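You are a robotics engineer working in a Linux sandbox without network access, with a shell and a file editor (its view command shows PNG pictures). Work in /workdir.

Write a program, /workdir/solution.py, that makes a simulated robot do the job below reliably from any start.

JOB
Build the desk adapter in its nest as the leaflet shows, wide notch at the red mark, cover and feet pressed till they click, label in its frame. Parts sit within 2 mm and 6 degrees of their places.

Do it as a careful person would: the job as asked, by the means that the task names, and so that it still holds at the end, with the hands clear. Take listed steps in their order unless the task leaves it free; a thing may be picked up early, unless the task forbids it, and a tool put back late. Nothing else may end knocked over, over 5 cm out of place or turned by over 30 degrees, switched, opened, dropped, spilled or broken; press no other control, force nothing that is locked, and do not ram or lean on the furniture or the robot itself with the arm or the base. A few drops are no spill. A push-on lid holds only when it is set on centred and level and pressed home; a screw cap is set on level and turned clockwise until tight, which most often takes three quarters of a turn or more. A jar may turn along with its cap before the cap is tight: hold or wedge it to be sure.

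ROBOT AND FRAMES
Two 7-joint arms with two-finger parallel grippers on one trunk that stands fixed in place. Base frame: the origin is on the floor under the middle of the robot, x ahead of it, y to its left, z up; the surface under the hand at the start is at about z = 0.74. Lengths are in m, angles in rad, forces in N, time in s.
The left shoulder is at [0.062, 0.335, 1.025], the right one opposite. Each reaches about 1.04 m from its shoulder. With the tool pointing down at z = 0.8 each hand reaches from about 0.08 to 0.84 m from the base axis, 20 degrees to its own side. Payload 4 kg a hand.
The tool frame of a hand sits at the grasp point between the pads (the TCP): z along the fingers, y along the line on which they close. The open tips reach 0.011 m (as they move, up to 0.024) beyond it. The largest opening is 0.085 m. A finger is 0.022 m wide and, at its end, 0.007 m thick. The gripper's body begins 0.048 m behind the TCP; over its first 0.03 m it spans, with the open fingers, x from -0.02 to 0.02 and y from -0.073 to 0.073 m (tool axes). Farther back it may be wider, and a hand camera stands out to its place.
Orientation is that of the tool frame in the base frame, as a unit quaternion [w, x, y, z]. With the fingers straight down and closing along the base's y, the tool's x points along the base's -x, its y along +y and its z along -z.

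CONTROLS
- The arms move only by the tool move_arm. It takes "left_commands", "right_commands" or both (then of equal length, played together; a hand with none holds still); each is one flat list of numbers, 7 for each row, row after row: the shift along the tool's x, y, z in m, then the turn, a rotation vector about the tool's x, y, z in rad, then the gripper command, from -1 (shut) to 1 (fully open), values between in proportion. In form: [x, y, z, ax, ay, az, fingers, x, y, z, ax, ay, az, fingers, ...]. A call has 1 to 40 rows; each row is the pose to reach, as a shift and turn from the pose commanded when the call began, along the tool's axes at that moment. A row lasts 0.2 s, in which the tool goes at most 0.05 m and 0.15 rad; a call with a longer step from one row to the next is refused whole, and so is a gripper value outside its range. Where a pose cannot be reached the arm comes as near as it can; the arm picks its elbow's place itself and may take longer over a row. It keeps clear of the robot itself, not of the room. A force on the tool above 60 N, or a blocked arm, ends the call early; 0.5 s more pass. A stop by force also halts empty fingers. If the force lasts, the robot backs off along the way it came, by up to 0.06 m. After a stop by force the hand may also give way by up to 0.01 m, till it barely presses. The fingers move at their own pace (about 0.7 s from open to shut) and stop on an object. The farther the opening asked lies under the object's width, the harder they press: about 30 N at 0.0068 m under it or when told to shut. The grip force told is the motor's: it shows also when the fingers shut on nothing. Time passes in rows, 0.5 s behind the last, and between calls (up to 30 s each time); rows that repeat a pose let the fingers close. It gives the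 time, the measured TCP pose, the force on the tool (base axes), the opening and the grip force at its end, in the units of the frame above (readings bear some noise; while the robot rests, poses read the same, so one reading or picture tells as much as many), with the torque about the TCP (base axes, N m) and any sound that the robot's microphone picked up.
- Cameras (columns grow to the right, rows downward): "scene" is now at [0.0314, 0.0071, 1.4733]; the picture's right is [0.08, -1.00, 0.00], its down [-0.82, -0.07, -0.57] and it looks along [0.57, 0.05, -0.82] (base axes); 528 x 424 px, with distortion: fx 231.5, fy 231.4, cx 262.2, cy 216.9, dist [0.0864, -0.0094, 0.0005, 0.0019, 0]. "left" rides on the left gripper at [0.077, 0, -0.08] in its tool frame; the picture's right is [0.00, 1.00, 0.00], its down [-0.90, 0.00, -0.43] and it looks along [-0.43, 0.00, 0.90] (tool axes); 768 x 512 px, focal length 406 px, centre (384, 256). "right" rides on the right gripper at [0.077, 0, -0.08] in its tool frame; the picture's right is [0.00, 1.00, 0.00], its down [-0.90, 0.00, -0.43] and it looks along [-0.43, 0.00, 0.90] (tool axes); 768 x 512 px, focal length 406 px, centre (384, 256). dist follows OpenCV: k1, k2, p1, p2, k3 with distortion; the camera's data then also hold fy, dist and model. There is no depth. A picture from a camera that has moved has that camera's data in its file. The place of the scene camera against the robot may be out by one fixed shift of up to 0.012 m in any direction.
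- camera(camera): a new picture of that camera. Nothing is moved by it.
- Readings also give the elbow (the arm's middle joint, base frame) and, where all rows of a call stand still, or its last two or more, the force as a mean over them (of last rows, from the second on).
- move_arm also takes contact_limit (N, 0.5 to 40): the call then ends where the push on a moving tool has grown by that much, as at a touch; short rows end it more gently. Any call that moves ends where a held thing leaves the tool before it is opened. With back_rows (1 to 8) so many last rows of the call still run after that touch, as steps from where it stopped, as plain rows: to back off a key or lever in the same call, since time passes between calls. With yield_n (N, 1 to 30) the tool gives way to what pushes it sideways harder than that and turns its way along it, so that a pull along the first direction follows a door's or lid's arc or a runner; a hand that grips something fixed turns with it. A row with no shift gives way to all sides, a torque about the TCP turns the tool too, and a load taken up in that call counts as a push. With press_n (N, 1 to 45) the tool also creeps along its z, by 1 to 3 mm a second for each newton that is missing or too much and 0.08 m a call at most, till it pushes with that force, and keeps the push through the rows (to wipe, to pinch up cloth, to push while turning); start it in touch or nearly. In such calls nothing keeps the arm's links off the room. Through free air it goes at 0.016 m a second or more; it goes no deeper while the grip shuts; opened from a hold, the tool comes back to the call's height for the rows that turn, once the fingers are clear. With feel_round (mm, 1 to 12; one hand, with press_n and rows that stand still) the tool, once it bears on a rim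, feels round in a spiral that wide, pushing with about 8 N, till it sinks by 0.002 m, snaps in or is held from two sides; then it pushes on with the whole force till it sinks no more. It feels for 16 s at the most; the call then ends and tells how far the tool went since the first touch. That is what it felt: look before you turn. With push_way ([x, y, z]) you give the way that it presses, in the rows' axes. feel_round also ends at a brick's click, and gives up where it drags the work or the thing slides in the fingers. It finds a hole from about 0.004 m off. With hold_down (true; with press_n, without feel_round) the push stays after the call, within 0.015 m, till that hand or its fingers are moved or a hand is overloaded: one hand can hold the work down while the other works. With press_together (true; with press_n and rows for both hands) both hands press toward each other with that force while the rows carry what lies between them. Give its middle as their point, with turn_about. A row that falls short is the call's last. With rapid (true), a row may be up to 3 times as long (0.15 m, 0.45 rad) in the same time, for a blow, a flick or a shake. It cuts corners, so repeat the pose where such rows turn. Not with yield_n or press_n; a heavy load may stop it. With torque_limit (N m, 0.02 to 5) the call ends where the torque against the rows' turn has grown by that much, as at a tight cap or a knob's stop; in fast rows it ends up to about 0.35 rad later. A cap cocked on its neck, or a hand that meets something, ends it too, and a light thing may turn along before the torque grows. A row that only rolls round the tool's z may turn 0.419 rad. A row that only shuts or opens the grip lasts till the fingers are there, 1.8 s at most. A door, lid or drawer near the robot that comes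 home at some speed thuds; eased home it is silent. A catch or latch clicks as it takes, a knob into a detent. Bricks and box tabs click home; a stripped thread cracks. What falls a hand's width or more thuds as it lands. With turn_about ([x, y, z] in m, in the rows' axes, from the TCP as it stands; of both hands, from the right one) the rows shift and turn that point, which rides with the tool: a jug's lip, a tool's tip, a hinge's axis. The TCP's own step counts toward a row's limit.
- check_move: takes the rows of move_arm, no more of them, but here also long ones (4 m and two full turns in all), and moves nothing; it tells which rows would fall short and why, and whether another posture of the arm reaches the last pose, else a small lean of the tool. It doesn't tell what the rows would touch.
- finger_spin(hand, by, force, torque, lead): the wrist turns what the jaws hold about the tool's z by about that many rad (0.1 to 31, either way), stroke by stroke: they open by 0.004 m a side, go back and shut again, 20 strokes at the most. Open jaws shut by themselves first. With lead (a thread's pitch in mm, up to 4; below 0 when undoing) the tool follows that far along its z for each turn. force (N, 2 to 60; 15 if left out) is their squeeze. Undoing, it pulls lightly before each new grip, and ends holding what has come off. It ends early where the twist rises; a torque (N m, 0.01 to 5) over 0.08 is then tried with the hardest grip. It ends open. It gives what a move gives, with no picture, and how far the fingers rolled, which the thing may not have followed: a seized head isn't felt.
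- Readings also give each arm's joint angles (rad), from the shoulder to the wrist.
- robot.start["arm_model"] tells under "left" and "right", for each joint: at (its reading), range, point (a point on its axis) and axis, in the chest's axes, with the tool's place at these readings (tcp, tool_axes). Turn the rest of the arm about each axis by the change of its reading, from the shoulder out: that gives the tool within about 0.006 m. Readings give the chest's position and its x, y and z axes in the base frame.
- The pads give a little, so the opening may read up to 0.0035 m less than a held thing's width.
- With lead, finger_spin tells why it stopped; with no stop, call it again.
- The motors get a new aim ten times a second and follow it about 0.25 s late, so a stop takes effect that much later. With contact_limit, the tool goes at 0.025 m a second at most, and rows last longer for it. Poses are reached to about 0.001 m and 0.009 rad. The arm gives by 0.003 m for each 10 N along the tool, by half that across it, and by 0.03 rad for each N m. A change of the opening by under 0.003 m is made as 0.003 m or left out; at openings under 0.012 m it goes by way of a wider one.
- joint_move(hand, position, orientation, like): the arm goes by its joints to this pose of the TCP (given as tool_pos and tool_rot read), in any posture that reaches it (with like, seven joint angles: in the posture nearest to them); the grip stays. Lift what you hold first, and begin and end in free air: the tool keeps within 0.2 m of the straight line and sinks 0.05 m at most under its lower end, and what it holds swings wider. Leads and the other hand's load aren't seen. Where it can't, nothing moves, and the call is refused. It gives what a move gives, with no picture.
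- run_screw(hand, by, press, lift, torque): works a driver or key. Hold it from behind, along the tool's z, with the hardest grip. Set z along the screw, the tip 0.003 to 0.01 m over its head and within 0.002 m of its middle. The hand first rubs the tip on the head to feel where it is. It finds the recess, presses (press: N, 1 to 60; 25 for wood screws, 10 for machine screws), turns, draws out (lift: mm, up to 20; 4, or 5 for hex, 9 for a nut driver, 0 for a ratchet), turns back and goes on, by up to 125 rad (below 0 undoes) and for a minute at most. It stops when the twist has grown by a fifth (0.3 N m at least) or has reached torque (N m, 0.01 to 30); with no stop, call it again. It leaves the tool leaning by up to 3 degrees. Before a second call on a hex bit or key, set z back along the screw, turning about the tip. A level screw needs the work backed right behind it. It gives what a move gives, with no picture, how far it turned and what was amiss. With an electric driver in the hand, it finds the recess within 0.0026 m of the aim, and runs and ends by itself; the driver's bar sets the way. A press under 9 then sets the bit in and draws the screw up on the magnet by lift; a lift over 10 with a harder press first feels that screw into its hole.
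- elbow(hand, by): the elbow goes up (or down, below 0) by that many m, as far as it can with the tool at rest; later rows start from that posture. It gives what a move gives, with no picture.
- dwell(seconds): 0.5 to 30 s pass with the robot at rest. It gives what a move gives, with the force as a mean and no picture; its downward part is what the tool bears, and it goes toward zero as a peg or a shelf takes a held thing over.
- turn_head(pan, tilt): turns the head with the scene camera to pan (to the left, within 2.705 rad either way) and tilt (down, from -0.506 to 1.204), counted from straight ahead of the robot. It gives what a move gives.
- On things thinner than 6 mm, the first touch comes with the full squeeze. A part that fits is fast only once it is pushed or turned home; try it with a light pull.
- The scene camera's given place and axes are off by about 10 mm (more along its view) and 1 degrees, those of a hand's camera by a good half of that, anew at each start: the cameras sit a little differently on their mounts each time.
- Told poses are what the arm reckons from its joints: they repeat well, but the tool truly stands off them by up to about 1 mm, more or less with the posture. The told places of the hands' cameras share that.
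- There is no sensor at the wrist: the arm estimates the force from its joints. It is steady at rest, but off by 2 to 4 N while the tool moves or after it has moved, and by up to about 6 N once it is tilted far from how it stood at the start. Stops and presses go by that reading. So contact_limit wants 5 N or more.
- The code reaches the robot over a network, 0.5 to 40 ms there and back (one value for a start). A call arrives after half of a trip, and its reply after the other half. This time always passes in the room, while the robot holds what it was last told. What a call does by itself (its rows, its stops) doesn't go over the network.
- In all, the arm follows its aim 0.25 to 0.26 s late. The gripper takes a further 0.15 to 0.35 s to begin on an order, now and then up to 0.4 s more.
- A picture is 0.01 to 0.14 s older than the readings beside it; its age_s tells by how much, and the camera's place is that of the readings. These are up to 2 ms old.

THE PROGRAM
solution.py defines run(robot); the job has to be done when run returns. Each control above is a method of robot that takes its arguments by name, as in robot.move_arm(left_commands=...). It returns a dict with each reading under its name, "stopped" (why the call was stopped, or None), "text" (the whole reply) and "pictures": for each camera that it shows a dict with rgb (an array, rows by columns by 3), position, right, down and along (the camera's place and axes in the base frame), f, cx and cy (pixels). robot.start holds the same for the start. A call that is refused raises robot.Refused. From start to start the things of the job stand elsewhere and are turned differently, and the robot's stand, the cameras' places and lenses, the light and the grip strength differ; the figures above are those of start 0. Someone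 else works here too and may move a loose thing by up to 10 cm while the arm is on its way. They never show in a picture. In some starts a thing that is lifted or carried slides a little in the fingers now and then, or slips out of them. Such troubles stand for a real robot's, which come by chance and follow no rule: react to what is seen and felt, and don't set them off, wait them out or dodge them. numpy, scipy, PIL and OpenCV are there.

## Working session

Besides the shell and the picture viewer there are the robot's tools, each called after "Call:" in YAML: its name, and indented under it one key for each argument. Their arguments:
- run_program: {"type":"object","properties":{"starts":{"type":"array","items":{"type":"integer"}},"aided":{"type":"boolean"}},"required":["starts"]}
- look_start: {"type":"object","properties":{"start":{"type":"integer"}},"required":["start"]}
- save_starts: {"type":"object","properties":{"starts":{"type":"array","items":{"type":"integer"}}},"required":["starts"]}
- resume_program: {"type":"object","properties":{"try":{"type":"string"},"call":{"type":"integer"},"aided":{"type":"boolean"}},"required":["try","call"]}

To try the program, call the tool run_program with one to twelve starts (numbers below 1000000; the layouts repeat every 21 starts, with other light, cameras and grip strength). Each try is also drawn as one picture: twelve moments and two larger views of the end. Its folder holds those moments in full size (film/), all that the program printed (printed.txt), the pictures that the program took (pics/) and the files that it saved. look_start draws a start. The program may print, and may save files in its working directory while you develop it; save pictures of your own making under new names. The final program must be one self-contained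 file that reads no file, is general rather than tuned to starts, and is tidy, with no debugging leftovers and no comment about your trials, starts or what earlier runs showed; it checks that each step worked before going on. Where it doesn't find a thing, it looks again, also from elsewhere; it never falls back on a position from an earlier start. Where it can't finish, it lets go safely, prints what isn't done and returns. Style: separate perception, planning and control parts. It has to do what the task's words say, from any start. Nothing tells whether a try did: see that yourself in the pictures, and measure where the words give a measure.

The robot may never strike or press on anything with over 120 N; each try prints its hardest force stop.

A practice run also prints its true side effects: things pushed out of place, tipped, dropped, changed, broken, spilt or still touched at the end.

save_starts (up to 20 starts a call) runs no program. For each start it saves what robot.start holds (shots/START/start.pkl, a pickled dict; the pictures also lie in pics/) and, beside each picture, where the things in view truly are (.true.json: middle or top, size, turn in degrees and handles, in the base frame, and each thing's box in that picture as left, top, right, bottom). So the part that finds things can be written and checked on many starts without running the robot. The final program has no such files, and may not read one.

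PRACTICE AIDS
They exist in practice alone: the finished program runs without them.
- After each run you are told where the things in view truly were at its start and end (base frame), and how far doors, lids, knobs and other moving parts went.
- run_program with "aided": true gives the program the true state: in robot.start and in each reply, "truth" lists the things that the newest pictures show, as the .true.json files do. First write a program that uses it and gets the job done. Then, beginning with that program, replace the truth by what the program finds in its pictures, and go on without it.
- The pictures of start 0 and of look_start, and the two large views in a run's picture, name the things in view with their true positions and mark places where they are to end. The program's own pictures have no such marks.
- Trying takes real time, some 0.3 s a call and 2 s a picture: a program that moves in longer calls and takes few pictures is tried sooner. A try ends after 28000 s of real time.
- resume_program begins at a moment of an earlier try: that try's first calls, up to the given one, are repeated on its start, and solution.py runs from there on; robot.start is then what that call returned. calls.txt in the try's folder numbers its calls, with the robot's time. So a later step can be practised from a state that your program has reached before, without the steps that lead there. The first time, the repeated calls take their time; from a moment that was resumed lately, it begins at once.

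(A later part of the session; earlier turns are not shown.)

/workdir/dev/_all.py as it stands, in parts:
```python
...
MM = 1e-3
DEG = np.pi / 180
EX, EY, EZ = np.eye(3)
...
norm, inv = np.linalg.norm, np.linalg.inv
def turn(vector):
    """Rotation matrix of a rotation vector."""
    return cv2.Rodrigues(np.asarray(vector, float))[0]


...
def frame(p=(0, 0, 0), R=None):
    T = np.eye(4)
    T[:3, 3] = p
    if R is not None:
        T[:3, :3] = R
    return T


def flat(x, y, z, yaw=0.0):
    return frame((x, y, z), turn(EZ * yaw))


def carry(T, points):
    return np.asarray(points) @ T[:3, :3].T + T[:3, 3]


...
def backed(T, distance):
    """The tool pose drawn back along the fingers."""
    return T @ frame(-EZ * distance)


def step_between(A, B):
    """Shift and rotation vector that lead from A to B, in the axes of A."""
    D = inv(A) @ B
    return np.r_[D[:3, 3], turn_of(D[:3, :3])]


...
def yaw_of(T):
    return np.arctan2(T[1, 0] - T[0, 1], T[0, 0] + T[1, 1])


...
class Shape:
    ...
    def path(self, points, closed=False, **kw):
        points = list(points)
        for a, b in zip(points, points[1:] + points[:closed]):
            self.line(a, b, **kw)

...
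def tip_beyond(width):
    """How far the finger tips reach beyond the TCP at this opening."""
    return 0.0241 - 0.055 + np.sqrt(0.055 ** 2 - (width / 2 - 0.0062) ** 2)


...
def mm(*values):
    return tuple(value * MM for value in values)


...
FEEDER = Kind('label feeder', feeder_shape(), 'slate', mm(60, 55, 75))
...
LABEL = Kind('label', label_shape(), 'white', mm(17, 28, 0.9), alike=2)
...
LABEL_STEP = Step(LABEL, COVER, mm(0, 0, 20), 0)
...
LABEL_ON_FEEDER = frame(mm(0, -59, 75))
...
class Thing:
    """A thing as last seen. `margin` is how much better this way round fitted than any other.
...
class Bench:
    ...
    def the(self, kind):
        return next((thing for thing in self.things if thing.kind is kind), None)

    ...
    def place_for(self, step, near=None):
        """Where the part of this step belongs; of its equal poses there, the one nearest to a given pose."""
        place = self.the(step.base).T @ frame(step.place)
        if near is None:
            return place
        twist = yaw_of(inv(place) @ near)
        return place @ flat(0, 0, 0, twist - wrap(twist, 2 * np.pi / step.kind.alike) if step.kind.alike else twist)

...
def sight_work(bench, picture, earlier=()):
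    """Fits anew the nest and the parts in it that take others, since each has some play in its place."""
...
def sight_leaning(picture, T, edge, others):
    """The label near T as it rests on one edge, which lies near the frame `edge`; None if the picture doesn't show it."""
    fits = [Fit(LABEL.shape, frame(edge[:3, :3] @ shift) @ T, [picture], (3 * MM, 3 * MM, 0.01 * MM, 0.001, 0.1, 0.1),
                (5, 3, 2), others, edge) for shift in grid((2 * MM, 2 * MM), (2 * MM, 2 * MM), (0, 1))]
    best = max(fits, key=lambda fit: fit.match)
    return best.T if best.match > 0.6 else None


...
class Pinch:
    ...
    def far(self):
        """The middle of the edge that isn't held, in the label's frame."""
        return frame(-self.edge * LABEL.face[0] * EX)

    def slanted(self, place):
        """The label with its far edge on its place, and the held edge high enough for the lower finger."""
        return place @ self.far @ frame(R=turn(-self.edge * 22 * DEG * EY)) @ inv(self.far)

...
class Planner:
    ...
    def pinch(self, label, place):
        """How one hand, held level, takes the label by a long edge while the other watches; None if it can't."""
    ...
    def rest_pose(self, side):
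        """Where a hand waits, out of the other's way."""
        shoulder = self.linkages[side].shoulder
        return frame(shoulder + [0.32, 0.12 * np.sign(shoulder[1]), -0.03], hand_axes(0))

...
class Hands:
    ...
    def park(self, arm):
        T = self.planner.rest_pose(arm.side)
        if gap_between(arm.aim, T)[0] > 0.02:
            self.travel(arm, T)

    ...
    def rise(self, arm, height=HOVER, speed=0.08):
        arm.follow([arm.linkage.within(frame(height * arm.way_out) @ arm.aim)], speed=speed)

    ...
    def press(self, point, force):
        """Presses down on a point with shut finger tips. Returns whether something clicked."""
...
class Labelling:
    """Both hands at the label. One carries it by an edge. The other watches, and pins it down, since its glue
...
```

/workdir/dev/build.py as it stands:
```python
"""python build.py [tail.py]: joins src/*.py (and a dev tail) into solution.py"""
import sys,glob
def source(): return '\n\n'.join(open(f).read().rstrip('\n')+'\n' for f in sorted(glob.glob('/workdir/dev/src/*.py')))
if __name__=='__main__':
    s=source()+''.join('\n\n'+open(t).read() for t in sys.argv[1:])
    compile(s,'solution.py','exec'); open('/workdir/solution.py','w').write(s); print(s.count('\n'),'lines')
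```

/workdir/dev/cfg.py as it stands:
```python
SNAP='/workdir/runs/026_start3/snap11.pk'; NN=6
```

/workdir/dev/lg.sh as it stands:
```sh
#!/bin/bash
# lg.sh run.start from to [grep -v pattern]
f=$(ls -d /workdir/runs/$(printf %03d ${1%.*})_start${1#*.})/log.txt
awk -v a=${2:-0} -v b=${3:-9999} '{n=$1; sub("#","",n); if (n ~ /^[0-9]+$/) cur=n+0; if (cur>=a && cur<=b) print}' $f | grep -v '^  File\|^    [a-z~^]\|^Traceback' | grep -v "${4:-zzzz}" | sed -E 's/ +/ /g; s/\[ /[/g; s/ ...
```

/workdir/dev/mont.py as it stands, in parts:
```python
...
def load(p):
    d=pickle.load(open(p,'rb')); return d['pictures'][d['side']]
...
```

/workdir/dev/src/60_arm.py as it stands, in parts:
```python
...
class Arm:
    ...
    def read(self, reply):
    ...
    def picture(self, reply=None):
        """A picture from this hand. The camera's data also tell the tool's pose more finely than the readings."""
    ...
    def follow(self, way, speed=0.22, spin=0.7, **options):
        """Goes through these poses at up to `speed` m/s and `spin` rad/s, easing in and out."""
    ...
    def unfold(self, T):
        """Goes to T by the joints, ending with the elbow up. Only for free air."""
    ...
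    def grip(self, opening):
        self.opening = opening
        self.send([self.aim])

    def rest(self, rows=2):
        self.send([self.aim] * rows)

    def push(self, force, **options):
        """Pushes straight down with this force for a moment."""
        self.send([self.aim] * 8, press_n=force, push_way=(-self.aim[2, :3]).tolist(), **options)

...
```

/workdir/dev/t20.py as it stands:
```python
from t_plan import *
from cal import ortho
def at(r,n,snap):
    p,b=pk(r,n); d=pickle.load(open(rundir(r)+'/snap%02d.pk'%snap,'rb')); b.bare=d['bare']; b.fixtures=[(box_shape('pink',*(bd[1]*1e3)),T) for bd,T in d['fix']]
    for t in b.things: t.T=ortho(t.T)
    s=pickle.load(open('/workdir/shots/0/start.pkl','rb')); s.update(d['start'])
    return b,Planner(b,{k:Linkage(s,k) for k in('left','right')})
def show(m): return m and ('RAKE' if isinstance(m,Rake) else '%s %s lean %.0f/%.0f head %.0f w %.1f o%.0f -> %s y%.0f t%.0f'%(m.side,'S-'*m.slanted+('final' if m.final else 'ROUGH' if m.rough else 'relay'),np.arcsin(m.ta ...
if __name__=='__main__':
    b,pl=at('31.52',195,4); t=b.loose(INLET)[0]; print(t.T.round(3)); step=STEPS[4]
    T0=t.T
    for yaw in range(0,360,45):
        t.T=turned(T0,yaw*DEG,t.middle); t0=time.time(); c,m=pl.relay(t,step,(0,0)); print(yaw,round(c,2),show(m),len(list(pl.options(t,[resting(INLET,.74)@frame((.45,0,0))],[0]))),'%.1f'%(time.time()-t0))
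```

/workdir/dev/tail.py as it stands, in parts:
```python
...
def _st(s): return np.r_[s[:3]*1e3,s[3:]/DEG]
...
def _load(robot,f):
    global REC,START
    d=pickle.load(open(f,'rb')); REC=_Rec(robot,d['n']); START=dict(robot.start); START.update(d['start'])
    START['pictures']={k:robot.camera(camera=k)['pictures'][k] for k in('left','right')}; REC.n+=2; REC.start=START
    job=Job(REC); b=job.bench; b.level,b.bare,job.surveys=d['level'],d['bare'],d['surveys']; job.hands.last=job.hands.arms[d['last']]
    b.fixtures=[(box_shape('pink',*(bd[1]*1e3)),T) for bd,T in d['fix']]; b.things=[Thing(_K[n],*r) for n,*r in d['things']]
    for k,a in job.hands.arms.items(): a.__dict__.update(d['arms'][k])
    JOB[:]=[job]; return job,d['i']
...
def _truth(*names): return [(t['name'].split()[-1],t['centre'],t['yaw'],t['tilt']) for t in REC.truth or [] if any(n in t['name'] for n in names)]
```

View /workdir/dev/v.png

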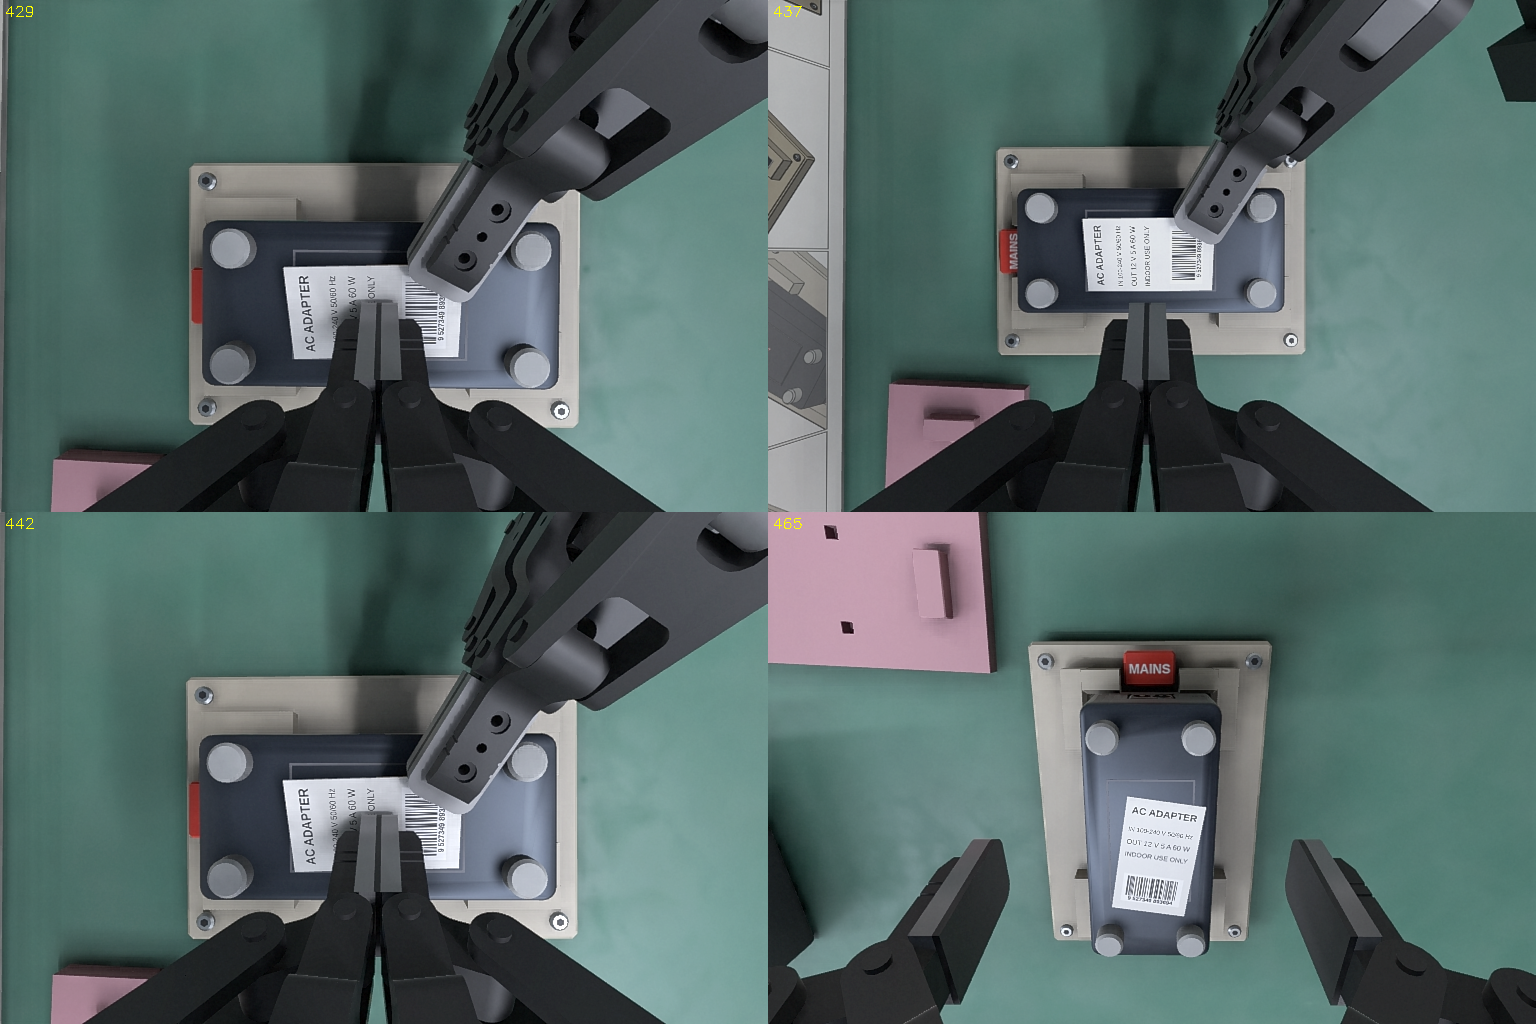

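```bash
cd /workdir/dev; cat > t25.py <<'E'
from t20 import *
import re
for d in sorted(glob.glob('/workdir/runs/0[23]*_start*')):
    if not os.path.exists(d+'/snap12.pk') or not os.path.exists(d+'/log.txt'): continue
    L=open(d+'/log.txt').read().split('=== LABEL')
    if len(L)<2: continue
    L=L[-1]; pins=re.findall(r'L pin \[(.*?)\] F \[(.*?)\]',L); ins=re.findall(r'inspect (\w+) \[(.*?)\]',L); pr=re.findall(r'end \[(.*?)\]\n.*L pin',L)
    if not pins or not ins: continue
    r='%d.%s'%(int(os.path.basename(d)[:3]),d.split('start')[-1]); s=pickle.load(open(d+'/snap12.pk','rb'))
    b,pl=at(r,9999,12); lab=b.the(LABEL)
    if lab: b.things.remove(lab)
    if not b.the(FEEDER): continue
    lab=Thing(LABEL,b.the(FEEDER).T@LABEL_ON_FEEDER); b.things.append(lab); p=pl.pinch(lab,b.place_for(LABEL_STEP))
    f=lambda s:np.array(s.split(),float); a,e=f(pins[-1][0]),f(ins[-1][1])[[0,1,5]]
    print(r,p.side,'ang %.0f y%.0f'%(np.arcsin(p.grip[1,2])/DEG,carry(p.grip,EZ*tip_beyond(0))[1]*1e3),len(pins),'pin',a,'F',f(pins[-1][1]),'touch',f(pr[-1]),'pull',(e-a).round(1),ins[-1][0])
E
python t25.py
```

```text
25.11 right ang 20 y-18 2 pin [-0.59  0.18 -0.  ] F [-3.9  1.7 19.8] touch [-1.14  0.65  7.07] pull [ 1.5 -0.2 -2.6] True
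25.20 right ang 30 y-18 2 pin [-0.85 -0.02 -0.  ] F [-4.   6.4 20.1] touch [-0.4   0.31  5.51] pull [ 0.8 -0.6 -2.5] True
25.4 right ang 30 y-18 2 pin [-0.31 -0.08 -0.  ] F [-5.9  4.1 19.4] touch [-0.17 -0.76  6.33] pull [ 0.6 -0.1 -0.4] True
26.1 right ang 30 y-18 5 pin [-0.85  0.55 -0.  ] F [-2.1  0.3 19.3] touch [ 0.17 -1.    5.21] pull [ 0.1  0.1 -1.8] True
26.17 right ang 30 y-18 1 pin [-0.85  0.41  0.  ] F [-6.1  2.8 19.9] touch [1.44 0.22 7.41] pull [ 0.3  0.5 -0.7] True
26.3 right ang 20 y-18 1 pin [-0.14  0.32 -0.  ] F [-5.   3.  20.1] touch [-1.26  0.22  6.16] pull [ 0.7  0.9 -1. ] True
26.5 right ang 20 y-18 1 pin [-1.08 -0.13 -0.  ] F [-3.5  2.  19. ] touch [1.   1.93 5.49] pull [0.4 1.2 1.4] True
26.6 right ang 30 y-18 2 pin [-0.31  0.34 -0.  ] F [-3.4  0.7 18.7] touch [-1.74 -1.01  4.71] pull [0.1 1.2 0.1] True
26.8 right ang 20 y-18 2 pin [-0.63 -0.13 -0.  ] F [-6.3  1.8 20.3] touch [-1.45 -0.63  7.49] pull [ 0.2 -0.2 -3. ] True
27.12 right ang 20 y-18 4 pin [-0.    0.77 -0.  ] F [-0.8 -1.  18.7] touch [-0.74 -0.33  5.38] pull [ 0.3  0.1 -0.8] True
27.13 right ang 30 y-18 1 pin [-0.52  0.53  0.  ] F [-7.7  2.  19.2] touch [-1.1   1.02  6.74] pull [0.4 1.2 0.8] True
27.7 right ang 20 y-18 2 pin [-0.59 -0.23 -0.  ] F [-3.9  2.2 19.9] touch [ 0.48 -0.02  5.38] pull [ 1.1 -1.4 -5.7] False
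28.7 right ang 20 y-18 1 pin [-0.37  0.42 -0.28] F [-4.7  2.  20.2] touch [0.21 0.07 5.6 ] pull [ 0.2  0.7 -0.7] True
29.7 right ang 20 y-18 1 pin [-0.31  0.39  0.63] F [-3.3  3.2 19.5] touch [-0.23 -0.5   5.56] pull [ 0.4  0.7 -1.6] True
30.7 right ang 20 y-18 1 pin [-0.23  0.9   1.38] F [-5.3  3.3 20.1] touch [ 0.72 -0.15  6.36] pull [ 0.2  0.8 -0.7] True
31.42 right ang 30 y-18 2 pin [-0.77  0.43  1.61] F [-7.1  5.2 19.7] touch [-1.78  0.16  6.29] pull [ 0.   0.8 -0.8] True
31.53 right ang 20 y-18 1 pin [-0.5   0.8   2.39] F [-5.8  0.4 19.1] touch [-1.44 -0.16  6.34] pull [-0.2  0.4 -1.1] True
31.56 right ang 20 y-18 2 pin [-1.04  0.18  2.47] F [-5.7  1.9 20.8] touch [ 0.09 -0.78  5.76] pull [ 0.1  0.7 -0.5] True
31.58 right ang 30 y-18 1 pin [-0.24  1.03  1.79] F [-3.8  3.1 19.5] touch [0.06 0.5  7.44] pull [ 0.7  0.3 -0.5] True
33.109 right ang 30 y-18 2 pin [-0.05  0.42  0.47] F [-4.6  3.5 20.1] touch [-0.93 -0.24  5.28] pull [ 0.6  0.6 -1.5] True
33.45 right ang 20 y-18 4 pin [-1.05  0.77  2.06] F [-6.8  0.7 19.9] touch [0.39 0.63 6.01] pull [ 0.3  0.7 -1.3] True
33.60 right ang 20 y-18 4 pin [-0.56 -0.43  0.75] F [-6.3  1.7 19.3] touch [-0.45 -0.12  5.75] pull [ 0.2  1.  -1.4] True
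33.62 right ang 30 y-18 1 pin [-0.13  1.    1.18] F [-4.4  3.6 19.5] touch [-0.26  0.63  8.2 ] pull [ 0.2  0.6 -0.6] True
33.73 right ang 30 y-18 2 pin [-0.26  0.46  1.73] F [-3.3  2.5 18.8] touch [ 0.56 -1.07  4.77] pull [ 0.1  0.6 -0.5] True
33.74 right ang 20 y-18 1 pin [-0.21  0.93  1.37] F [-10.    3.1  18.9] touch [-0.24  0.75  6.1 ] pull [ 0.2 -0.8 -0.2] True
35.81 right ang 20 y-18 1 pin [-0.4   0.76 -0.2 ] F [-4.5  1.6 20.8] touch [0.92 0.44 7.5 ] pull [ 0.2  0.3 -0.2] True
35.82 right ang 30 y-18 1 pin [-0.59  0.72  1.15] F [-4.6  2.2 20. ] touch [-0.06  0.65  7.17] pull [ 0.1  0.5 -0.4] True
35.92 right ang 20 y-18 2 pin [-0.38  0.13  0.99] F [-6.9  1.3 19.3] touch [-1.23  0.82  6.11] pull [ 0.2  0.8 -0.9] True
35.93 right ang 20 y-18 1 pin [-0.39  0.95  1.44] F [-2.6  1.3 20.3] touch [-0.44 -0.2   7.72] pull [ 0.2  0.6 -0.9] True
35.98 right ang 20 y-18 1 pin [-1.16  0.36 -0.24] F [-8.2  4.4 20.1] touch [-0.6   1.39  7.  ] pull [ 0.6  0.3 -2.5] True
36.117 right ang 20 y-18 1 pin [-0.28 -0.18  1.19] F [-4.8  1.5 19.3] touch [-1.28 -0.44  7.53] pull [ 0.2  0.9 -1.2] True
36.118 right ang 30 y-18 2 pin [-0.35  0.59  1.34] F [-4.5  2.8 20.9] touch [-0.71 -1.55  5.9 ] pull [ 0.5  0.9 -2.4] False
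36.119 right ang 20 y-18 1 pin [-0.22  1.07  1.28] F [-3.4  3.6 20. ] touch [2.04 1.38 5.97] pull [ 0.2  0.2 -1.1] True
36.125 right ang 30 y-18 2 pin [-0.54  0.3   0.89] F [-4.3  4.6 19.9] touch [ 0.87 -0.65  5.2 ] pull [ 0.1  0.5 -1.2] True
36.130 right ang 30 y-18 2 pin [-0.81  0.69  1.55] F [-5.7  2.2 19.2] touch [-0.45  0.24  6.98] pull [ 0.3  0.7 -0.8] True
36.138 right ang 20 y-18 2 pin [-0.05  0.12 -0.51] F [-3.2  2.2 19.6] touch [-0.08 -0.82  6.03] pull [-0.   0.6 -0.8] True
```

```bash
cd /workdir/dev; cat x_label5.py; cat > x_l6.py <<'E'
def run(robot):
    job,i=_load(robot,SNAP); h=job.hands; a,w=h.arms['right'],h.arms['left']
    for x in (a,w): x.read(robot.start); x.aim=x.pose; x.opening=0.0
    w.picture(); a.grip(5*MM); print('open',a.width,a.force,w.force); w.picture()
    if STEPWISE:
        for k in range(8):
            a.follow([backed(a.aim,0.003)],speed=0.1); print(k,a.force,w.force); w.picture()
    else:
        a.follow([backed(a.aim,0.04)],speed=0.1); print('back',a.force,w.force); w.picture()
    h.rise(w); w.picture()
E
echo "SNAP='/workdir/runs/036_start118/snap12.pk'; STEPWISE=0" > cfg.py; python build.py tail.py hooks.py cfg.py x_l6.py
```

```text
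def run(robot):
    import sys
    out=sys.stdout; sys.stdout=open('log.txt','w',buffering=1)
    job,i=_load(robot,SNAP); Labelling.ASIDE=ASIDE*MM
    try: job.stick_label()
    except GaveUp as e: print(e)
    sys.stdout=out; print(*[l[:110] for l in open('log.txt').read().split('\n') if ' L pin' in l or 'inspect' in l],sep='\n')
2573 lines
```

Call:
resume_program:
  try: "036_start118"
  call: 442
  aided: true

```text
start 118: the program ran to its end; ended at 742 s after 9 calls; force stops 0; side effects: none; picture: runs/037_start118/film.png
truly, at the start (base frame, m): lower shell middle [0.538, -0.159, 0.749], turned 75.0 degrees; shield channel middle [0.563, -0.268, 0.752], turned 121.0 degrees; finished circuit board middle [0.746, -0.088, 0.75], turned 113.0 degrees; grey inlet middle [0.711, -0.192, 0.752], turned -6.0 degrees; orange output block middle [0.481, -0.049, 0.752], turned 148.0 degrees; blue thermal pad middle [0.77, 0.133, 0.759], turned -93.0 degrees; copper shield can middle [0.66, -0.33, 0.752], turned 3.0 degrees; rating label middle [0.555, 0.306, 0.816], turned -85.0 degrees; desk adapter cover middle [0.542, 0.162, 0.75], turned 168.0 degrees; rubber foot middle [0.499, 0.324, 0.746], turned -5.0 degrees; rubber foot middle [0.653, 0.136, 0.746], turned 161.0 degrees; rubber foot middle [0.34, 0.159, 0.746], turned -168.0 degrees; rubber foot middle [0.687, 0.2, 0.746], turned -55.0 degrees; label feeder middle [0.61, 0.311, 0.777], turned -85.0 degrees
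truly, at the end (base frame, m): lower shell middle [0.659, 0.035, 0.761], turned -90.0 degrees; orange output block middle [0.606, 0.035, 0.767], turned -90.0 degrees; rating label middle [0.66, 0.035, 0.791], turned -90.0 degrees; desk adapter cover middle [0.659, 0.035, 0.78], turned -90.0 degrees; rubber foot middle [0.708, 0.054, 0.793], turned -50.0 degrees; rubber foot middle [0.708, 0.016, 0.793], turned -86.0 degrees; rubber foot middle [0.61, 0.054, 0.793], turned 100.0 degrees; rubber foot middle [0.61, 0.016, 0.793], turned -149.0 degrees; small parts holder middle [0.772, 0.177, 0.749], turned -93.0 degrees; leaflet middle [0.933, 0.033, 0.873], turned -91.0 degrees; label feeder middle [0.61, 0.311, 0.777], turned -85.0 degrees; mains inlet middle [0.582, 0.458, 0.758], turned -90.0 degrees; yellow transformer middle [0.712, 0.465, 0.762], turned -90.0 degrees; brown capacitor middle [0.646, 0.471, 0.764], turned -90.0 degrees
open 0.0007 [ 3.3 -1.7 -0.9] [-4.5  2.8 20.9]
back [ 1.  -0.9 -1.4] [-4.5  2.8 20.9]
```

```bash
cd /workdir/dev; cat > x_l6.py <<'E'
def run(robot):
    job,i=_load(robot,SNAP); h=job.hands; a,w=h.arms['right'],h.arms['left']
    for x in (a,w): x.read(robot.start); x.aim=x.pose; x.opening=0.0
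    print(robot.start['clock'],robot.start['right_width'],REC.last['clock'])
    w.picture(); a.grip(5*MM); print(REC.last['text'][:1500])
    for k in range(12):
        r=robot.camera(camera='left'); print(r.get('clock'),r.get('right_width'),r.get('right_gripper_force'),end=' | '); time.sleep(0.1)
E
python build.py tail.py hooks.py cfg.py x_l6.py; cat ../runs/037_start118/calls.txt | tail -12
```

```text
2570 lines
440 734.4 s move_arm
441 736.5 s move_arm
442 736.5 s camera
443 736.6 s camera
444 736.6 s camera
445 736.8 s camera
446 738.1 s move_arm
447 738.1 s camera
448 739.8 s move_arm
449 739.9 s camera
450 741.6 s move_arm
451 741.7 s camera
```

Call:
resume_program:
  try: "036_start118"
  call: 442

```text
start 118: the program ran to its end; ended at 740 s after 16 calls; force stops 0; side effects: desk label is still touched; desk cover is still touched; picture: runs/038_start118/film.png
truly, at the start (base frame, m): lower shell middle [0.538, -0.159, 0.749], turned 75.0 degrees; shield channel middle [0.563, -0.268, 0.752], turned 121.0 degrees; finished circuit board middle [0.746, -0.088, 0.75], turned 113.0 degrees; grey inlet middle [0.711, -0.192, 0.752], turned -6.0 degrees; orange output block middle [0.481, -0.049, 0.752], turned 148.0 degrees; blue thermal pad middle [0.77, 0.133, 0.759], turned -93.0 degrees; copper shield can middle [0.66, -0.33, 0.752], turned 3.0 degrees; rating label middle [0.555, 0.306, 0.816], turned -85.0 degrees; desk adapter cover middle [0.542, 0.162, 0.75], turned 168.0 degrees; rubber foot middle [0.499, 0.324, 0.746], turned -5.0 degrees; rubber foot middle [0.653, 0.136, 0.746], turned 161.0 degrees; rubber foot middle [0.34, 0.159, 0.746], turned -168.0 degrees; rubber foot middle [0.687, 0.2, 0.746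], turned -55.0 degrees; label feeder middle [0.61, 0.311, 0.777], turned -85.0 degrees
truly, at the end (base frame, m): lower shell middle [0.661, 0.035, 0.761], turned -90.0 degrees; orange output block middle [0.607, 0.035, 0.767], turned -91.0 degrees; rating label middle [0.661, 0.036, 0.797], turned -91.0 degrees; desk adapter cover middle [0.661, 0.035, 0.78], turned -90.0 degrees; rubber foot middle [0.71, 0.054, 0.792], turned -50.0 degrees; rubber foot middle [0.71, 0.016, 0.792], turned -86.0 degrees; rubber foot middle [0.612, 0.054, 0.792], turned 100.0 degrees; rubber foot middle [0.612, 0.016, 0.793], turned -149.0 degrees; small parts holder middle [0.772, 0.177, 0.749], turned -93.0 degrees; leaflet middle [0.933, 0.033, 0.873], turned -91.0 degrees; label feeder middle [0.61, 0.311, 0.777], turned -85.0 degrees; mains inlet middle [0.582, 0.458, 0.758], turned -90.0 degrees; yellow transformer middle [0.712, 0.465, 0.762], turned -90.0 degrees; brown capacitor middle [0.646, 0.471, 0.764], turned -90.0 degrees
736.5 0.0005 736.5
clock: 738.1
left_tool_pos: [0.6591, 0.0507, 0.8167]
left_tool_rot: [-0.152, -0.687, 0.692, -0.159]
left_wrist_force: [-3.8, 2.5, 20.6]
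left_mean force: [-4.04, 2.54, 20.71]
left_still pressing with: 20
left_ft_torque: [0.11, 0.52, 0.01]
left_width: 0.0
left_gripper_force: 29.2
left_joint angles: [0.14, 0.988, -0.216, 1.148, -0.312, 0.92, 1.508]
left_elbow: [0.408, 0.2871, 1.2569]
right_tool_pos: [0.6301, 0.0067, 0.8084]
right_tool_rot: [0.21, 0.138, 0.798, 0.548]
right_wrist_force: [3.3, -1.7, -0.9]
right_mean force: [3.94, -1.5, -0.97]
right_ft_torque: [0.01, -0.05, 0.21]
right_width: 0.0007
right_gripper_force: 1.9
right_joint angles: [0.387, 1.121, 0.276, 1.876, 0.833, -1.321, 1.466]
right_elbow: [0.4132, -0.192, 1.2069]
right joints allow a turn about the tool's z of: [6.283, -3.142]
chest position: [-0.0004, -0.0002, 1.0247]
chest axes: [[1.0, 0.0, 0.0005], [0.0, 1.0, 0.0], [-0.0005, 0.0, 1.0]]
head pan, tilt: [0.068, 0.958]
None None None | None None None | None None None | None None None | None None None | None None None | None None None | None None None | None None None | None None None | None None None | None None None |
```

```bash
cd /workdir/dev; grep -c SLID ../runs/036_start118/log.txt; grep SLID ../runs/036_start118/log.txt | cut -c1-90 | head -20; cat > x_l7.py <<'E'
def run(robot):
    print(robot.start['text'][:1200]); robot.camera(camera='left')
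E
python build.py x_l7.py
```

```text
5
  50   104  SLID m0.77 [-0.19  0.02 -0.26  0.08 -0.05  0.06] marks 66
  62   131  SLID m0.73 [ 0.13  0.01 -0.37  0.12  1.71 -0.02] marks 65
  70   157  SLID m0.71 [-0.25  0.07  0.06 -0.22  0.88 -0.03] marks 66
 115   221  SLID m0.87 [-0.   -0.04 -0.24  0.23 -0.18  0.09] marks 32
 278   487  SLID m0.88 [-0.16 -0.08 -0.08 -0.18  1.47 -0.18] marks 238
2476 lines
```

Call:
resume_program:
  try: "036_start118"
  call: 444

```text
start 118: the program ran to its end; ended at 739 s after 1 calls; force stops 0; side effects: desk label is still touched; picture: runs/039_start118/film.png
truly, at the start (base frame, m): lower shell middle [0.538, -0.159, 0.749], turned 75.0 degrees; shield channel middle [0.563, -0.268, 0.752], turned 121.0 degrees; finished circuit board middle [0.746, -0.088, 0.75], turned 113.0 degrees; grey inlet middle [0.711, -0.192, 0.752], turned -6.0 degrees; orange output block middle [0.481, -0.049, 0.752], turned 148.0 degrees; blue thermal pad middle [0.77, 0.133, 0.759], turned -93.0 degrees; copper shield can middle [0.66, -0.33, 0.752], turned 3.0 degrees; rating label middle [0.555, 0.306, 0.816], turned -85.0 degrees; desk adapter cover middle [0.542, 0.162, 0.75], turned 168.0 degrees; rubber foot middle [0.499, 0.324, 0.746], turned -5.0 degrees; rubber foot middle [0.653, 0.136, 0.746], turned 161.0 degrees; rubber foot middle [0.34, 0.159, 0.746], turned -168.0 degrees; rubber foot middle [0.687, 0.2, 0.746], turned -55.0 degrees; label feeder middle [0.61, 0.311, 0.777], turned -85.0 degrees
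truly, at the end (base frame, m): lower shell middle [0.661, 0.035, 0.761], turned -90.0 degrees; orange output block middle [0.607, 0.035, 0.767], turned -91.0 degrees; rating label middle [0.661, 0.035, 0.792], turned -90.0 degrees; desk adapter cover middle [0.661, 0.035, 0.78], turned -90.0 degrees; rubber foot middle [0.71, 0.054, 0.792], turned -50.0 degrees; rubber foot middle [0.71, 0.016, 0.792], turned -86.0 degrees; rubber foot middle [0.612, 0.054, 0.792], turned 100.0 degrees; rubber foot middle [0.612, 0.016, 0.793], turned -149.0 degrees; small parts holder middle [0.772, 0.177, 0.749], turned -93.0 degrees; leaflet middle [0.933, 0.033, 0.873], turned -91.0 degrees; label feeder middle [0.61, 0.311, 0.777], turned -85.0 degrees; mains inlet middle [0.582, 0.458, 0.758], turned -90.0 degrees; yellow transformer middle [0.712, 0.465, 0.762], turned -90.0 degrees; brown capacitor middle [0.646, 0.471, 0.764], turned -90.0 degrees
clock: 739.4
left_tool_pos: [0.6603, 0.0511, 0.8174]
left_tool_rot: [-0.15, -0.688, 0.692, -0.161]
left_wrist_force: [-2.6, 0.0, 14.5]
left_still pressing with: 20
left_ft_torque: [0.34, 0.11, -0.09]
left_width: 0.0
left_gripper_force: 31.1
left_joint angles: [0.138, 0.986, -0.215, 1.148, -0.312, 0.916, 1.508]
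left_elbow: [0.4079, 0.2871, 1.258]
right_tool_pos: [0.6103, -0.0261, 0.8207]
right_tool_rot: [0.209, 0.137, 0.798, 0.549]
right_wrist_force: [1.0, -1.4, -1.2]
right_ft_torque: [-0.06, -0.08, 0.34]
right_width: 0.0039
right_gripper_force: 0.2
right_joint angles: [0.337, 1.084, 0.298, 1.969, 0.894, -1.388, 1.506]
right_elbow: [0.414, -0.212, 1.22]
right joints allow a turn about the tool's z of: [6.283, -2.618]
chest position: [-0.0005, -0.0002, 1.0247]
chest axes: [[1.0, 0.0, 0.0005], [0.0, 1.0, -0.0001], [-0.0005, 0.0001, 1.0]]
head pan, tilt: [0.068, 0.958]
```

```bash
cd /workdir/dev; cat > x_l7.py <<'E'
def run(robot):
    job,i=_load(robot,SNAP); h=job.hands; a,w=h.arms['right'],h.arms['left']; b=job.bench
    for x in (a,w): x.read(robot.start); x.picture(); x.aim=x.pose
    w.opening=0.0; a.opening=5*MM; h.last=w
    def tell(s):
        REC.camera(camera='scene'); print(s,_truth('rating'),_truth('cover')[:1])
    sight_work(b,w.picture()); lab=Thing(LABEL,b.place_for(LABEL_STEP),built=True); b.things.append(lab)
    tell('start'); h.rise(w); tell('rise'); w.picture(); h.park(w); tell('park'); h.rise(a,b.level+0.23-a.aim[2,3],0.15); tell('r rise'); a.unfold(h.planner.rest_pose('right')); tell('unfold')
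    for y in mm(0,-18,18):
        h.press(carry(lab.T,y*EY+MM*EZ),15); tell('press'); h.last.picture()
E
python build.py tail.py cfg.py x_l7.py; ls ../runs/039_start118/pics
```

```text
2538 lines
491_left.json
491_left.png
```

Call:
resume_program:
  try: "036_start118"
  call: 444
  aided: true

```text
start 118: the program ran to its end; ended at 783 s after 36 calls; force stops 0; side effects: none; picture: runs/040_start118/film.png
truly, at the start (base frame, m): lower shell middle [0.538, -0.159, 0.749], turned 75.0 degrees; shield channel middle [0.563, -0.268, 0.752], turned 121.0 degrees; finished circuit board middle [0.746, -0.088, 0.75], turned 113.0 degrees; grey inlet middle [0.711, -0.192, 0.752], turned -6.0 degrees; orange output block middle [0.481, -0.049, 0.752], turned 148.0 degrees; blue thermal pad middle [0.77, 0.133, 0.759], turned -93.0 degrees; copper shield can middle [0.66, -0.33, 0.752], turned 3.0 degrees; rating label middle [0.555, 0.306, 0.816], turned -85.0 degrees; desk adapter cover middle [0.542, 0.162, 0.75], turned 168.0 degrees; rubber foot middle [0.499, 0.324, 0.746], turned -5.0 degrees; rubber foot middle [0.653, 0.136, 0.746], turned 161.0 degrees; rubber foot middle [0.34, 0.159, 0.746], turned -168.0 degrees; rubber foot middle [0.687, 0.2, 0.746], turned -55.0 degrees; label feeder middle [0.61, 0.311, 0.777], turned -85.0 degrees
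truly, at the end (base frame, m): lower shell middle [0.661, 0.035, 0.761], turned -90.0 degrees; grey inlet middle [0.715, 0.035, 0.767], turned -90.0 degrees; rating label middle [0.659, 0.008, 0.791], turned -115.0 degrees; desk adapter cover middle [0.661, 0.035, 0.78], turned -90.0 degrees; rubber foot middle [0.71, 0.053, 0.793], turned -50.0 degrees; rubber foot middle [0.71, 0.015, 0.793], turned -86.0 degrees; small parts holder middle [0.772, 0.177, 0.749], turned -93.0 degrees; leaflet middle [0.933, 0.033, 0.873], turned -91.0 degrees; label feeder middle [0.61, 0.311, 0.777], turned -85.0 degrees; yellow transformer middle [0.712, 0.465, 0.762], turned -90.0 degrees; brown capacitor middle [0.646, 0.471, 0.764], turned -90.0 degrees
start [('label', [0.66, 0.035, 0.793], -90.0, 18)] [('cover', [0.661, 0.035, 0.78], -90.0, 0)]
rise [('label', [0.658, 0.008, 0.791], -115.0, 0)] [('cover', [0.659, 0.035, 0.78], -90.0, 0)]
park [('label', [0.658, 0.008, 0.791], -115.0, 0)] [('cover', [0.659, 0.035, 0.78], -90.0, 0)]
r rise [('label', [0.658, 0.008, 0.791], -115.0, 0)] [('cover', [0.659, 0.035, 0.78], -90.0, 0)]
unfold [('label', [0.658, 0.008, 0.791], -115.0, 0)] [('cover', [0.659, 0.035, 0.78], -90.0, 0)]
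      #421 {'contact_limit': 6} stopped in row 7 (left hand): the force on the tool changed by as much as was asked; the commanded pose now lies on the row's line, as far along as the tool got
press [('label', [0.659, 0.008, 0.791], -115.0, 0)] [('cover', [0.661, 0.035, 0.78], -90.0, 0)]
      #428 {'contact_limit': 6} stopped in row 7 (left hand): the force on the tool changed by as much as was asked; the commanded pose now lies on the row's line, as far along as the tool got
press [('label', [0.659, 0.008, 0.791], -115.0, 0)] [('cover', [0.661, 0.035, 0.78], -90.0, 0)]
      #435 {'contact_limit': 6} stopped in row 7 (left hand): the force on the tool changed by as much as was asked; the commanded pose now lies on the row's line, as far along as the tool got
press [('label', [0.659, 0.008, 0.791], -115.0, 0)] [('cover', [0.661, 0.035, 0.78], -90.0, 0)]
```

```bash
cd /workdir/dev; ls ../runs/040_start118/pics | head -8; python - <<'E'
import cv2,glob,numpy as np
f=sorted(glob.glob('/workdir/runs/040_start118/pics/*_left.png'))[:3]+sorted(glob.glob('/workdir/runs/039_start118/pics/*_left.png'))
g=sorted(glob.glob('/workdir/runs/040_start118/pics/*_right.png'))[:2]
ims=[cv2.resize(cv2.imread(x)[190:430,200:560],None,fx=2,fy=2,interpolation=cv2.INTER_CUBIC) for x in f]+[cv2.resize(cv2.imread(x)[100:400,160:610],(720,480),interpolation=cv2.INTER_CUBIC) for x in g]
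cv2.imwrite('v.png',np.vstack([np.hstack(ims[k:k+2]) for k in (0,2,4)]))
E
```

```text
491_left.json
491_left.png
492_right.json
492_right.png
493_right.json
493_right.png
494_left.json
494_left.png
```

View /workdir/dev/v.png

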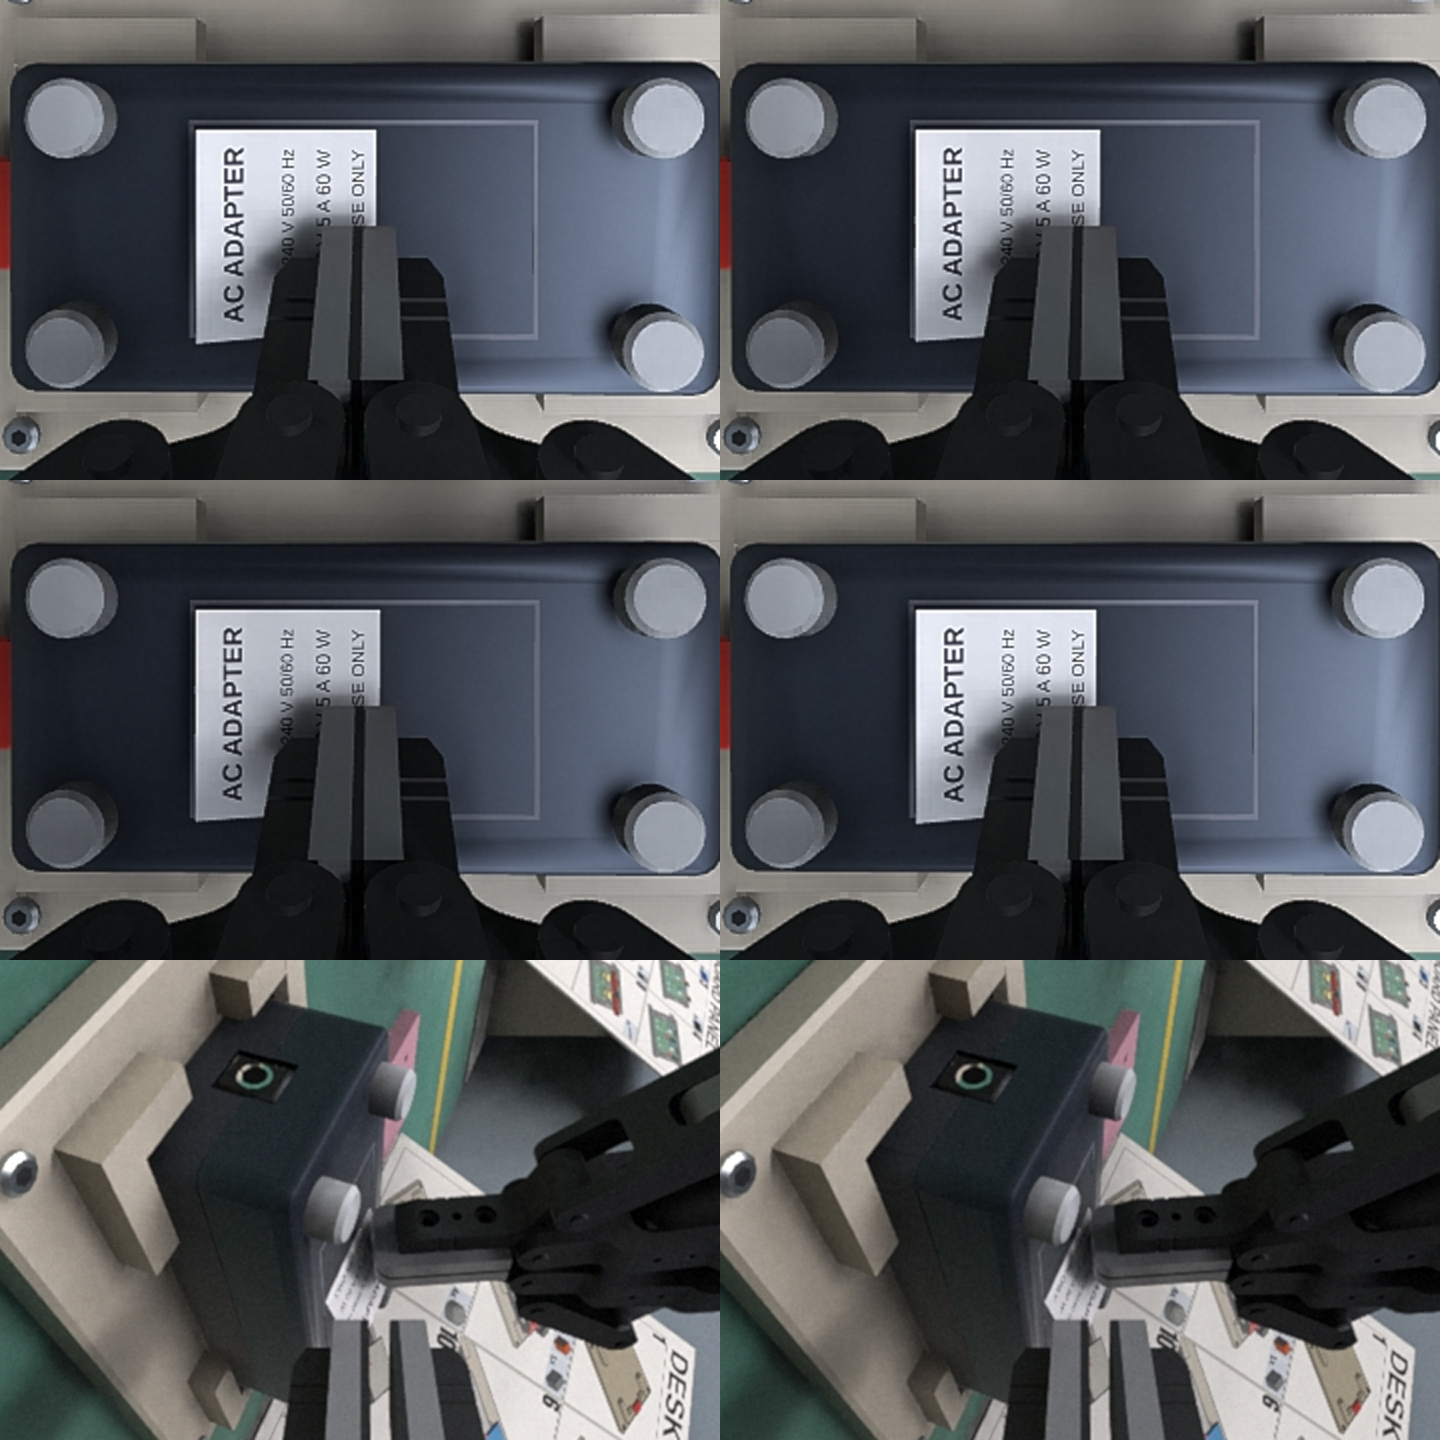

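```bash
cd /workdir/dev; cat > x_l7.py <<'E'
def run(robot):
    job,i=_load(robot,SNAP); h=job.hands; a,w=h.arms['right'],h.arms['left']; b=job.bench
    for x in (a,w): x.read(robot.start); x.picture(); x.aim=x.pose
    w.opening=0.0; a.opening=5*MM; h.last=w
    def tell(s):
        w.picture(); print(s,_truth('rating'),w.force,w.pose[:3,3]*1e3)
    tell('start')
    for f in (14,9,6,4,2.5,1.2):
        w.push(f,hold_down=True); tell(f)
    w.push(10); tell(10)
    h.rise(w); tell('rise')
E
python build.py tail.py cfg.py x_l7.py; n=$(grep "=== LABEL" ../runs/033_start75/log.txt | awk '{print $1}'); W=150 ./lg.sh 33.75 $n 999 | grep -v "touch$" | head -30
```

```text
2539 lines
1000 2657 survey nest [610.1 135.4 739.9] y-90 t0 s0.8 m0.22; foot [452.1 381.8 806.6] y26 t49 s0.6 m0.02; feeder [529.8 388.5 738.3] y-90 t0 s0.8 m0.
1009 2678 ABOUT foot [452.4 406.7 746.4] y142 t90 s0.7 m0.01
1009 2678 close False foot [454.3 381.7 816.5] y15 t82 s0.6 m0.01
1018 2697 ABOUT foot [457.7 384.5 793.1] y4 t50 s0.7 m1.00
1018 2697 close False foot [463.7 421.9 741.3] y102 t42 s0.0 m0.02
1026 2728 close True foot [450.9 381.4 804.7] y-145 t44 s0.7 m0.02
1026 2728 plan ('left', 'ROUGH', 'lean -8/-8 roll 0 head -0 open 7')
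1030 2748 probe False F [0.2 2.3 2.2] end [-0.4 -0.2 8.9]
1031 2749 pick False w 21.7 foot [452.3 382.3 804.7] y-136 t44 s0.7 m0.02
Stopped: the rubber foot could not be set in. Not done: rubber foot, label.
```

Call:
resume_program:
  try: "036_start118"
  call: 444
  aided: true

```text
start 118: the program ran to its end; ended at 757 s after 21 calls; force stops 0; side effects: desk label is still touched; picture: runs/041_start118/film.png
truly, at the start (base frame, m): lower shell middle [0.538, -0.159, 0.749], turned 75.0 degrees; shield channel middle [0.563, -0.268, 0.752], turned 121.0 degrees; finished circuit board middle [0.746, -0.088, 0.75], turned 113.0 degrees; grey inlet middle [0.711, -0.192, 0.752], turned -6.0 degrees; orange output block middle [0.481, -0.049, 0.752], turned 148.0 degrees; blue thermal pad middle [0.77, 0.133, 0.759], turned -93.0 degrees; copper shield can middle [0.66, -0.33, 0.752], turned 3.0 degrees; rating label middle [0.555, 0.306, 0.816], turned -85.0 degrees; desk adapter cover middle [0.542, 0.162, 0.75], turned 168.0 degrees; rubber foot middle [0.499, 0.324, 0.746], turned -5.0 degrees; rubber foot middle [0.653, 0.136, 0.746], turned 161.0 degrees; rubber foot middle [0.34, 0.159, 0.746], turned -168.0 degrees; rubber foot middle [0.687, 0.2, 0.746], turned -55.0 degrees; label feeder middle [0.61, 0.311, 0.777], turned -85.0 degrees
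truly, at the end (base frame, m): lower shell middle [0.661, 0.036, 0.761], turned -90.0 degrees; orange output block middle [0.611, 0.035, 0.773], turned -90.0 degrees; rating label middle [0.658, 0.034, 0.853], turned -90.0 degrees; desk adapter cover middle [0.661, 0.035, 0.782], turned -90.0 degrees; rubber foot middle [0.709, 0.055, 0.794], turned -49.0 degrees; rubber foot middle [0.71, 0.017, 0.794], turned -85.0 degrees; rubber foot middle [0.611, 0.054, 0.794], turned 101.0 degrees; rubber foot middle [0.612, 0.016, 0.794], turned -148.0 degrees; small parts holder middle [0.772, 0.177, 0.749], turned -93.0 degrees; leaflet middle [0.933, 0.033, 0.873], turned -91.0 degrees; label feeder middle [0.61, 0.311, 0.777], turned -85.0 degrees; mains inlet middle [0.582, 0.458, 0.758], turned -90.0 degrees; yellow transformer middle [0.712, 0.465, 0.762], turned -90.0 degrees; brown capacitor middle [0.646, 0.471, 0.764], turned -90.0 degrees
start [('label', [0.661, 0.035, 0.793], -90.0, 18)] [-2.6  0.  14.5] [660.8   50.88 816.86]
14 [('label', [0.66, 0.035, 0.793], -90.0, 18)] [-1.2  0.6 13.7] [660.76  50.84 816.98]
9 [('label', [0.66, 0.035, 0.793], -90.0, 18)] [-0.9  0.   9.8] [660.52  50.85 817.11]
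6 [('label', [0.66, 0.035, 0.793], -90.0, 18)] [ 0.3 -0.8  6. ] [660.39  50.52 817.23]
4 [('label', [0.66, 0.035, 0.793], -90.0, 18)] [ 0.4 -1.5  4.3] [659.39  51.08 817.05]
      #417 {'press_n': 2.5, 'hold_down': True} heard: pop
2.5 [('label', [0.657, 0.035, 0.811], -90.0, 77)] [ 0.  -1.9  3. ] [658.67  51.47 832.14]
1.2 [('label', [0.657, 0.035, 0.812], -90.0, 86)] [ 0.6 -1.5  0.2] [657.97  51.59 832.65]
10 [('label', [0.659, 0.035, 0.81], -90.0, 77)] [ 1.6 -0.3  9.6] [660.57  51.76 831.21]
      #423 {} heard: snap
rise [('label', [0.658, 0.034, 0.853], -90.0, 88)] [ 0.5 -0.2  1.1] [658.55  51.01 874.16]
```

```bash
cd /workdir/dev; cat > x_l7.py <<'E'
def run(robot):
    job,i=_load(robot,SNAP); h=job.hands; a,w=h.arms['right'],h.arms['left']; b=job.bench
    for x in (a,w): x.read(robot.start); x.picture(); x.aim=x.pose; x.opening=0.0
    h.last=w; lab=Thing(LABEL,b.the(FEEDER).T@LABEL_ON_FEEDER); b.things.append(lab); pinch=h.planner.pinch(lab,b.place_for(LABEL_STEP))
    W=Labelling(h,lab,pinch); lab.T=pinch.slanted(b.place_for(LABEL_STEP))
    def tell(s):
        p=w.picture(); sight_work(b,p); place=b.place_for(LABEL_STEP); t=_truth('rating')[0]
        seen=sight_leaning(p,place@pinch.far@frame(R=turn(-pinch.edge*t[3]*DEG*EY))@inv(pinch.far),place@pinch.far,W.screens); o=None
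        if seen is not None: e=inv(place)@seen@pinch.far; o=_st(step_between(frame(),flat(*e[:2,3],0,yaw_of(e))@inv(pinch.far)))[[0,1,5]]
        print(s,t[1:],o,w.force,a.force,'w%.1f'%(a.width*1e3))
    tell('touch'); exec(PLAN); h.rise(w,0.03); tell('rise')
E
cat > cfg.py <<'E'
SNAP='/workdir/runs/036_start118/snap12.pk'
PLAN='''
w.push(10,hold_down=True); tell('pin'); a.grip(5*MM); a.rest(3); tell('open')
for k in range(9): a.follow([backed(a.aim,0.0015)],speed=0.1); a.rest(2); tell(k)
a.follow([backed(a.aim,0.025)],speed=0.1); tell('out')
'''
E
python build.py tail.py cfg.py x_l7.py
```

```text
2544 lines
```

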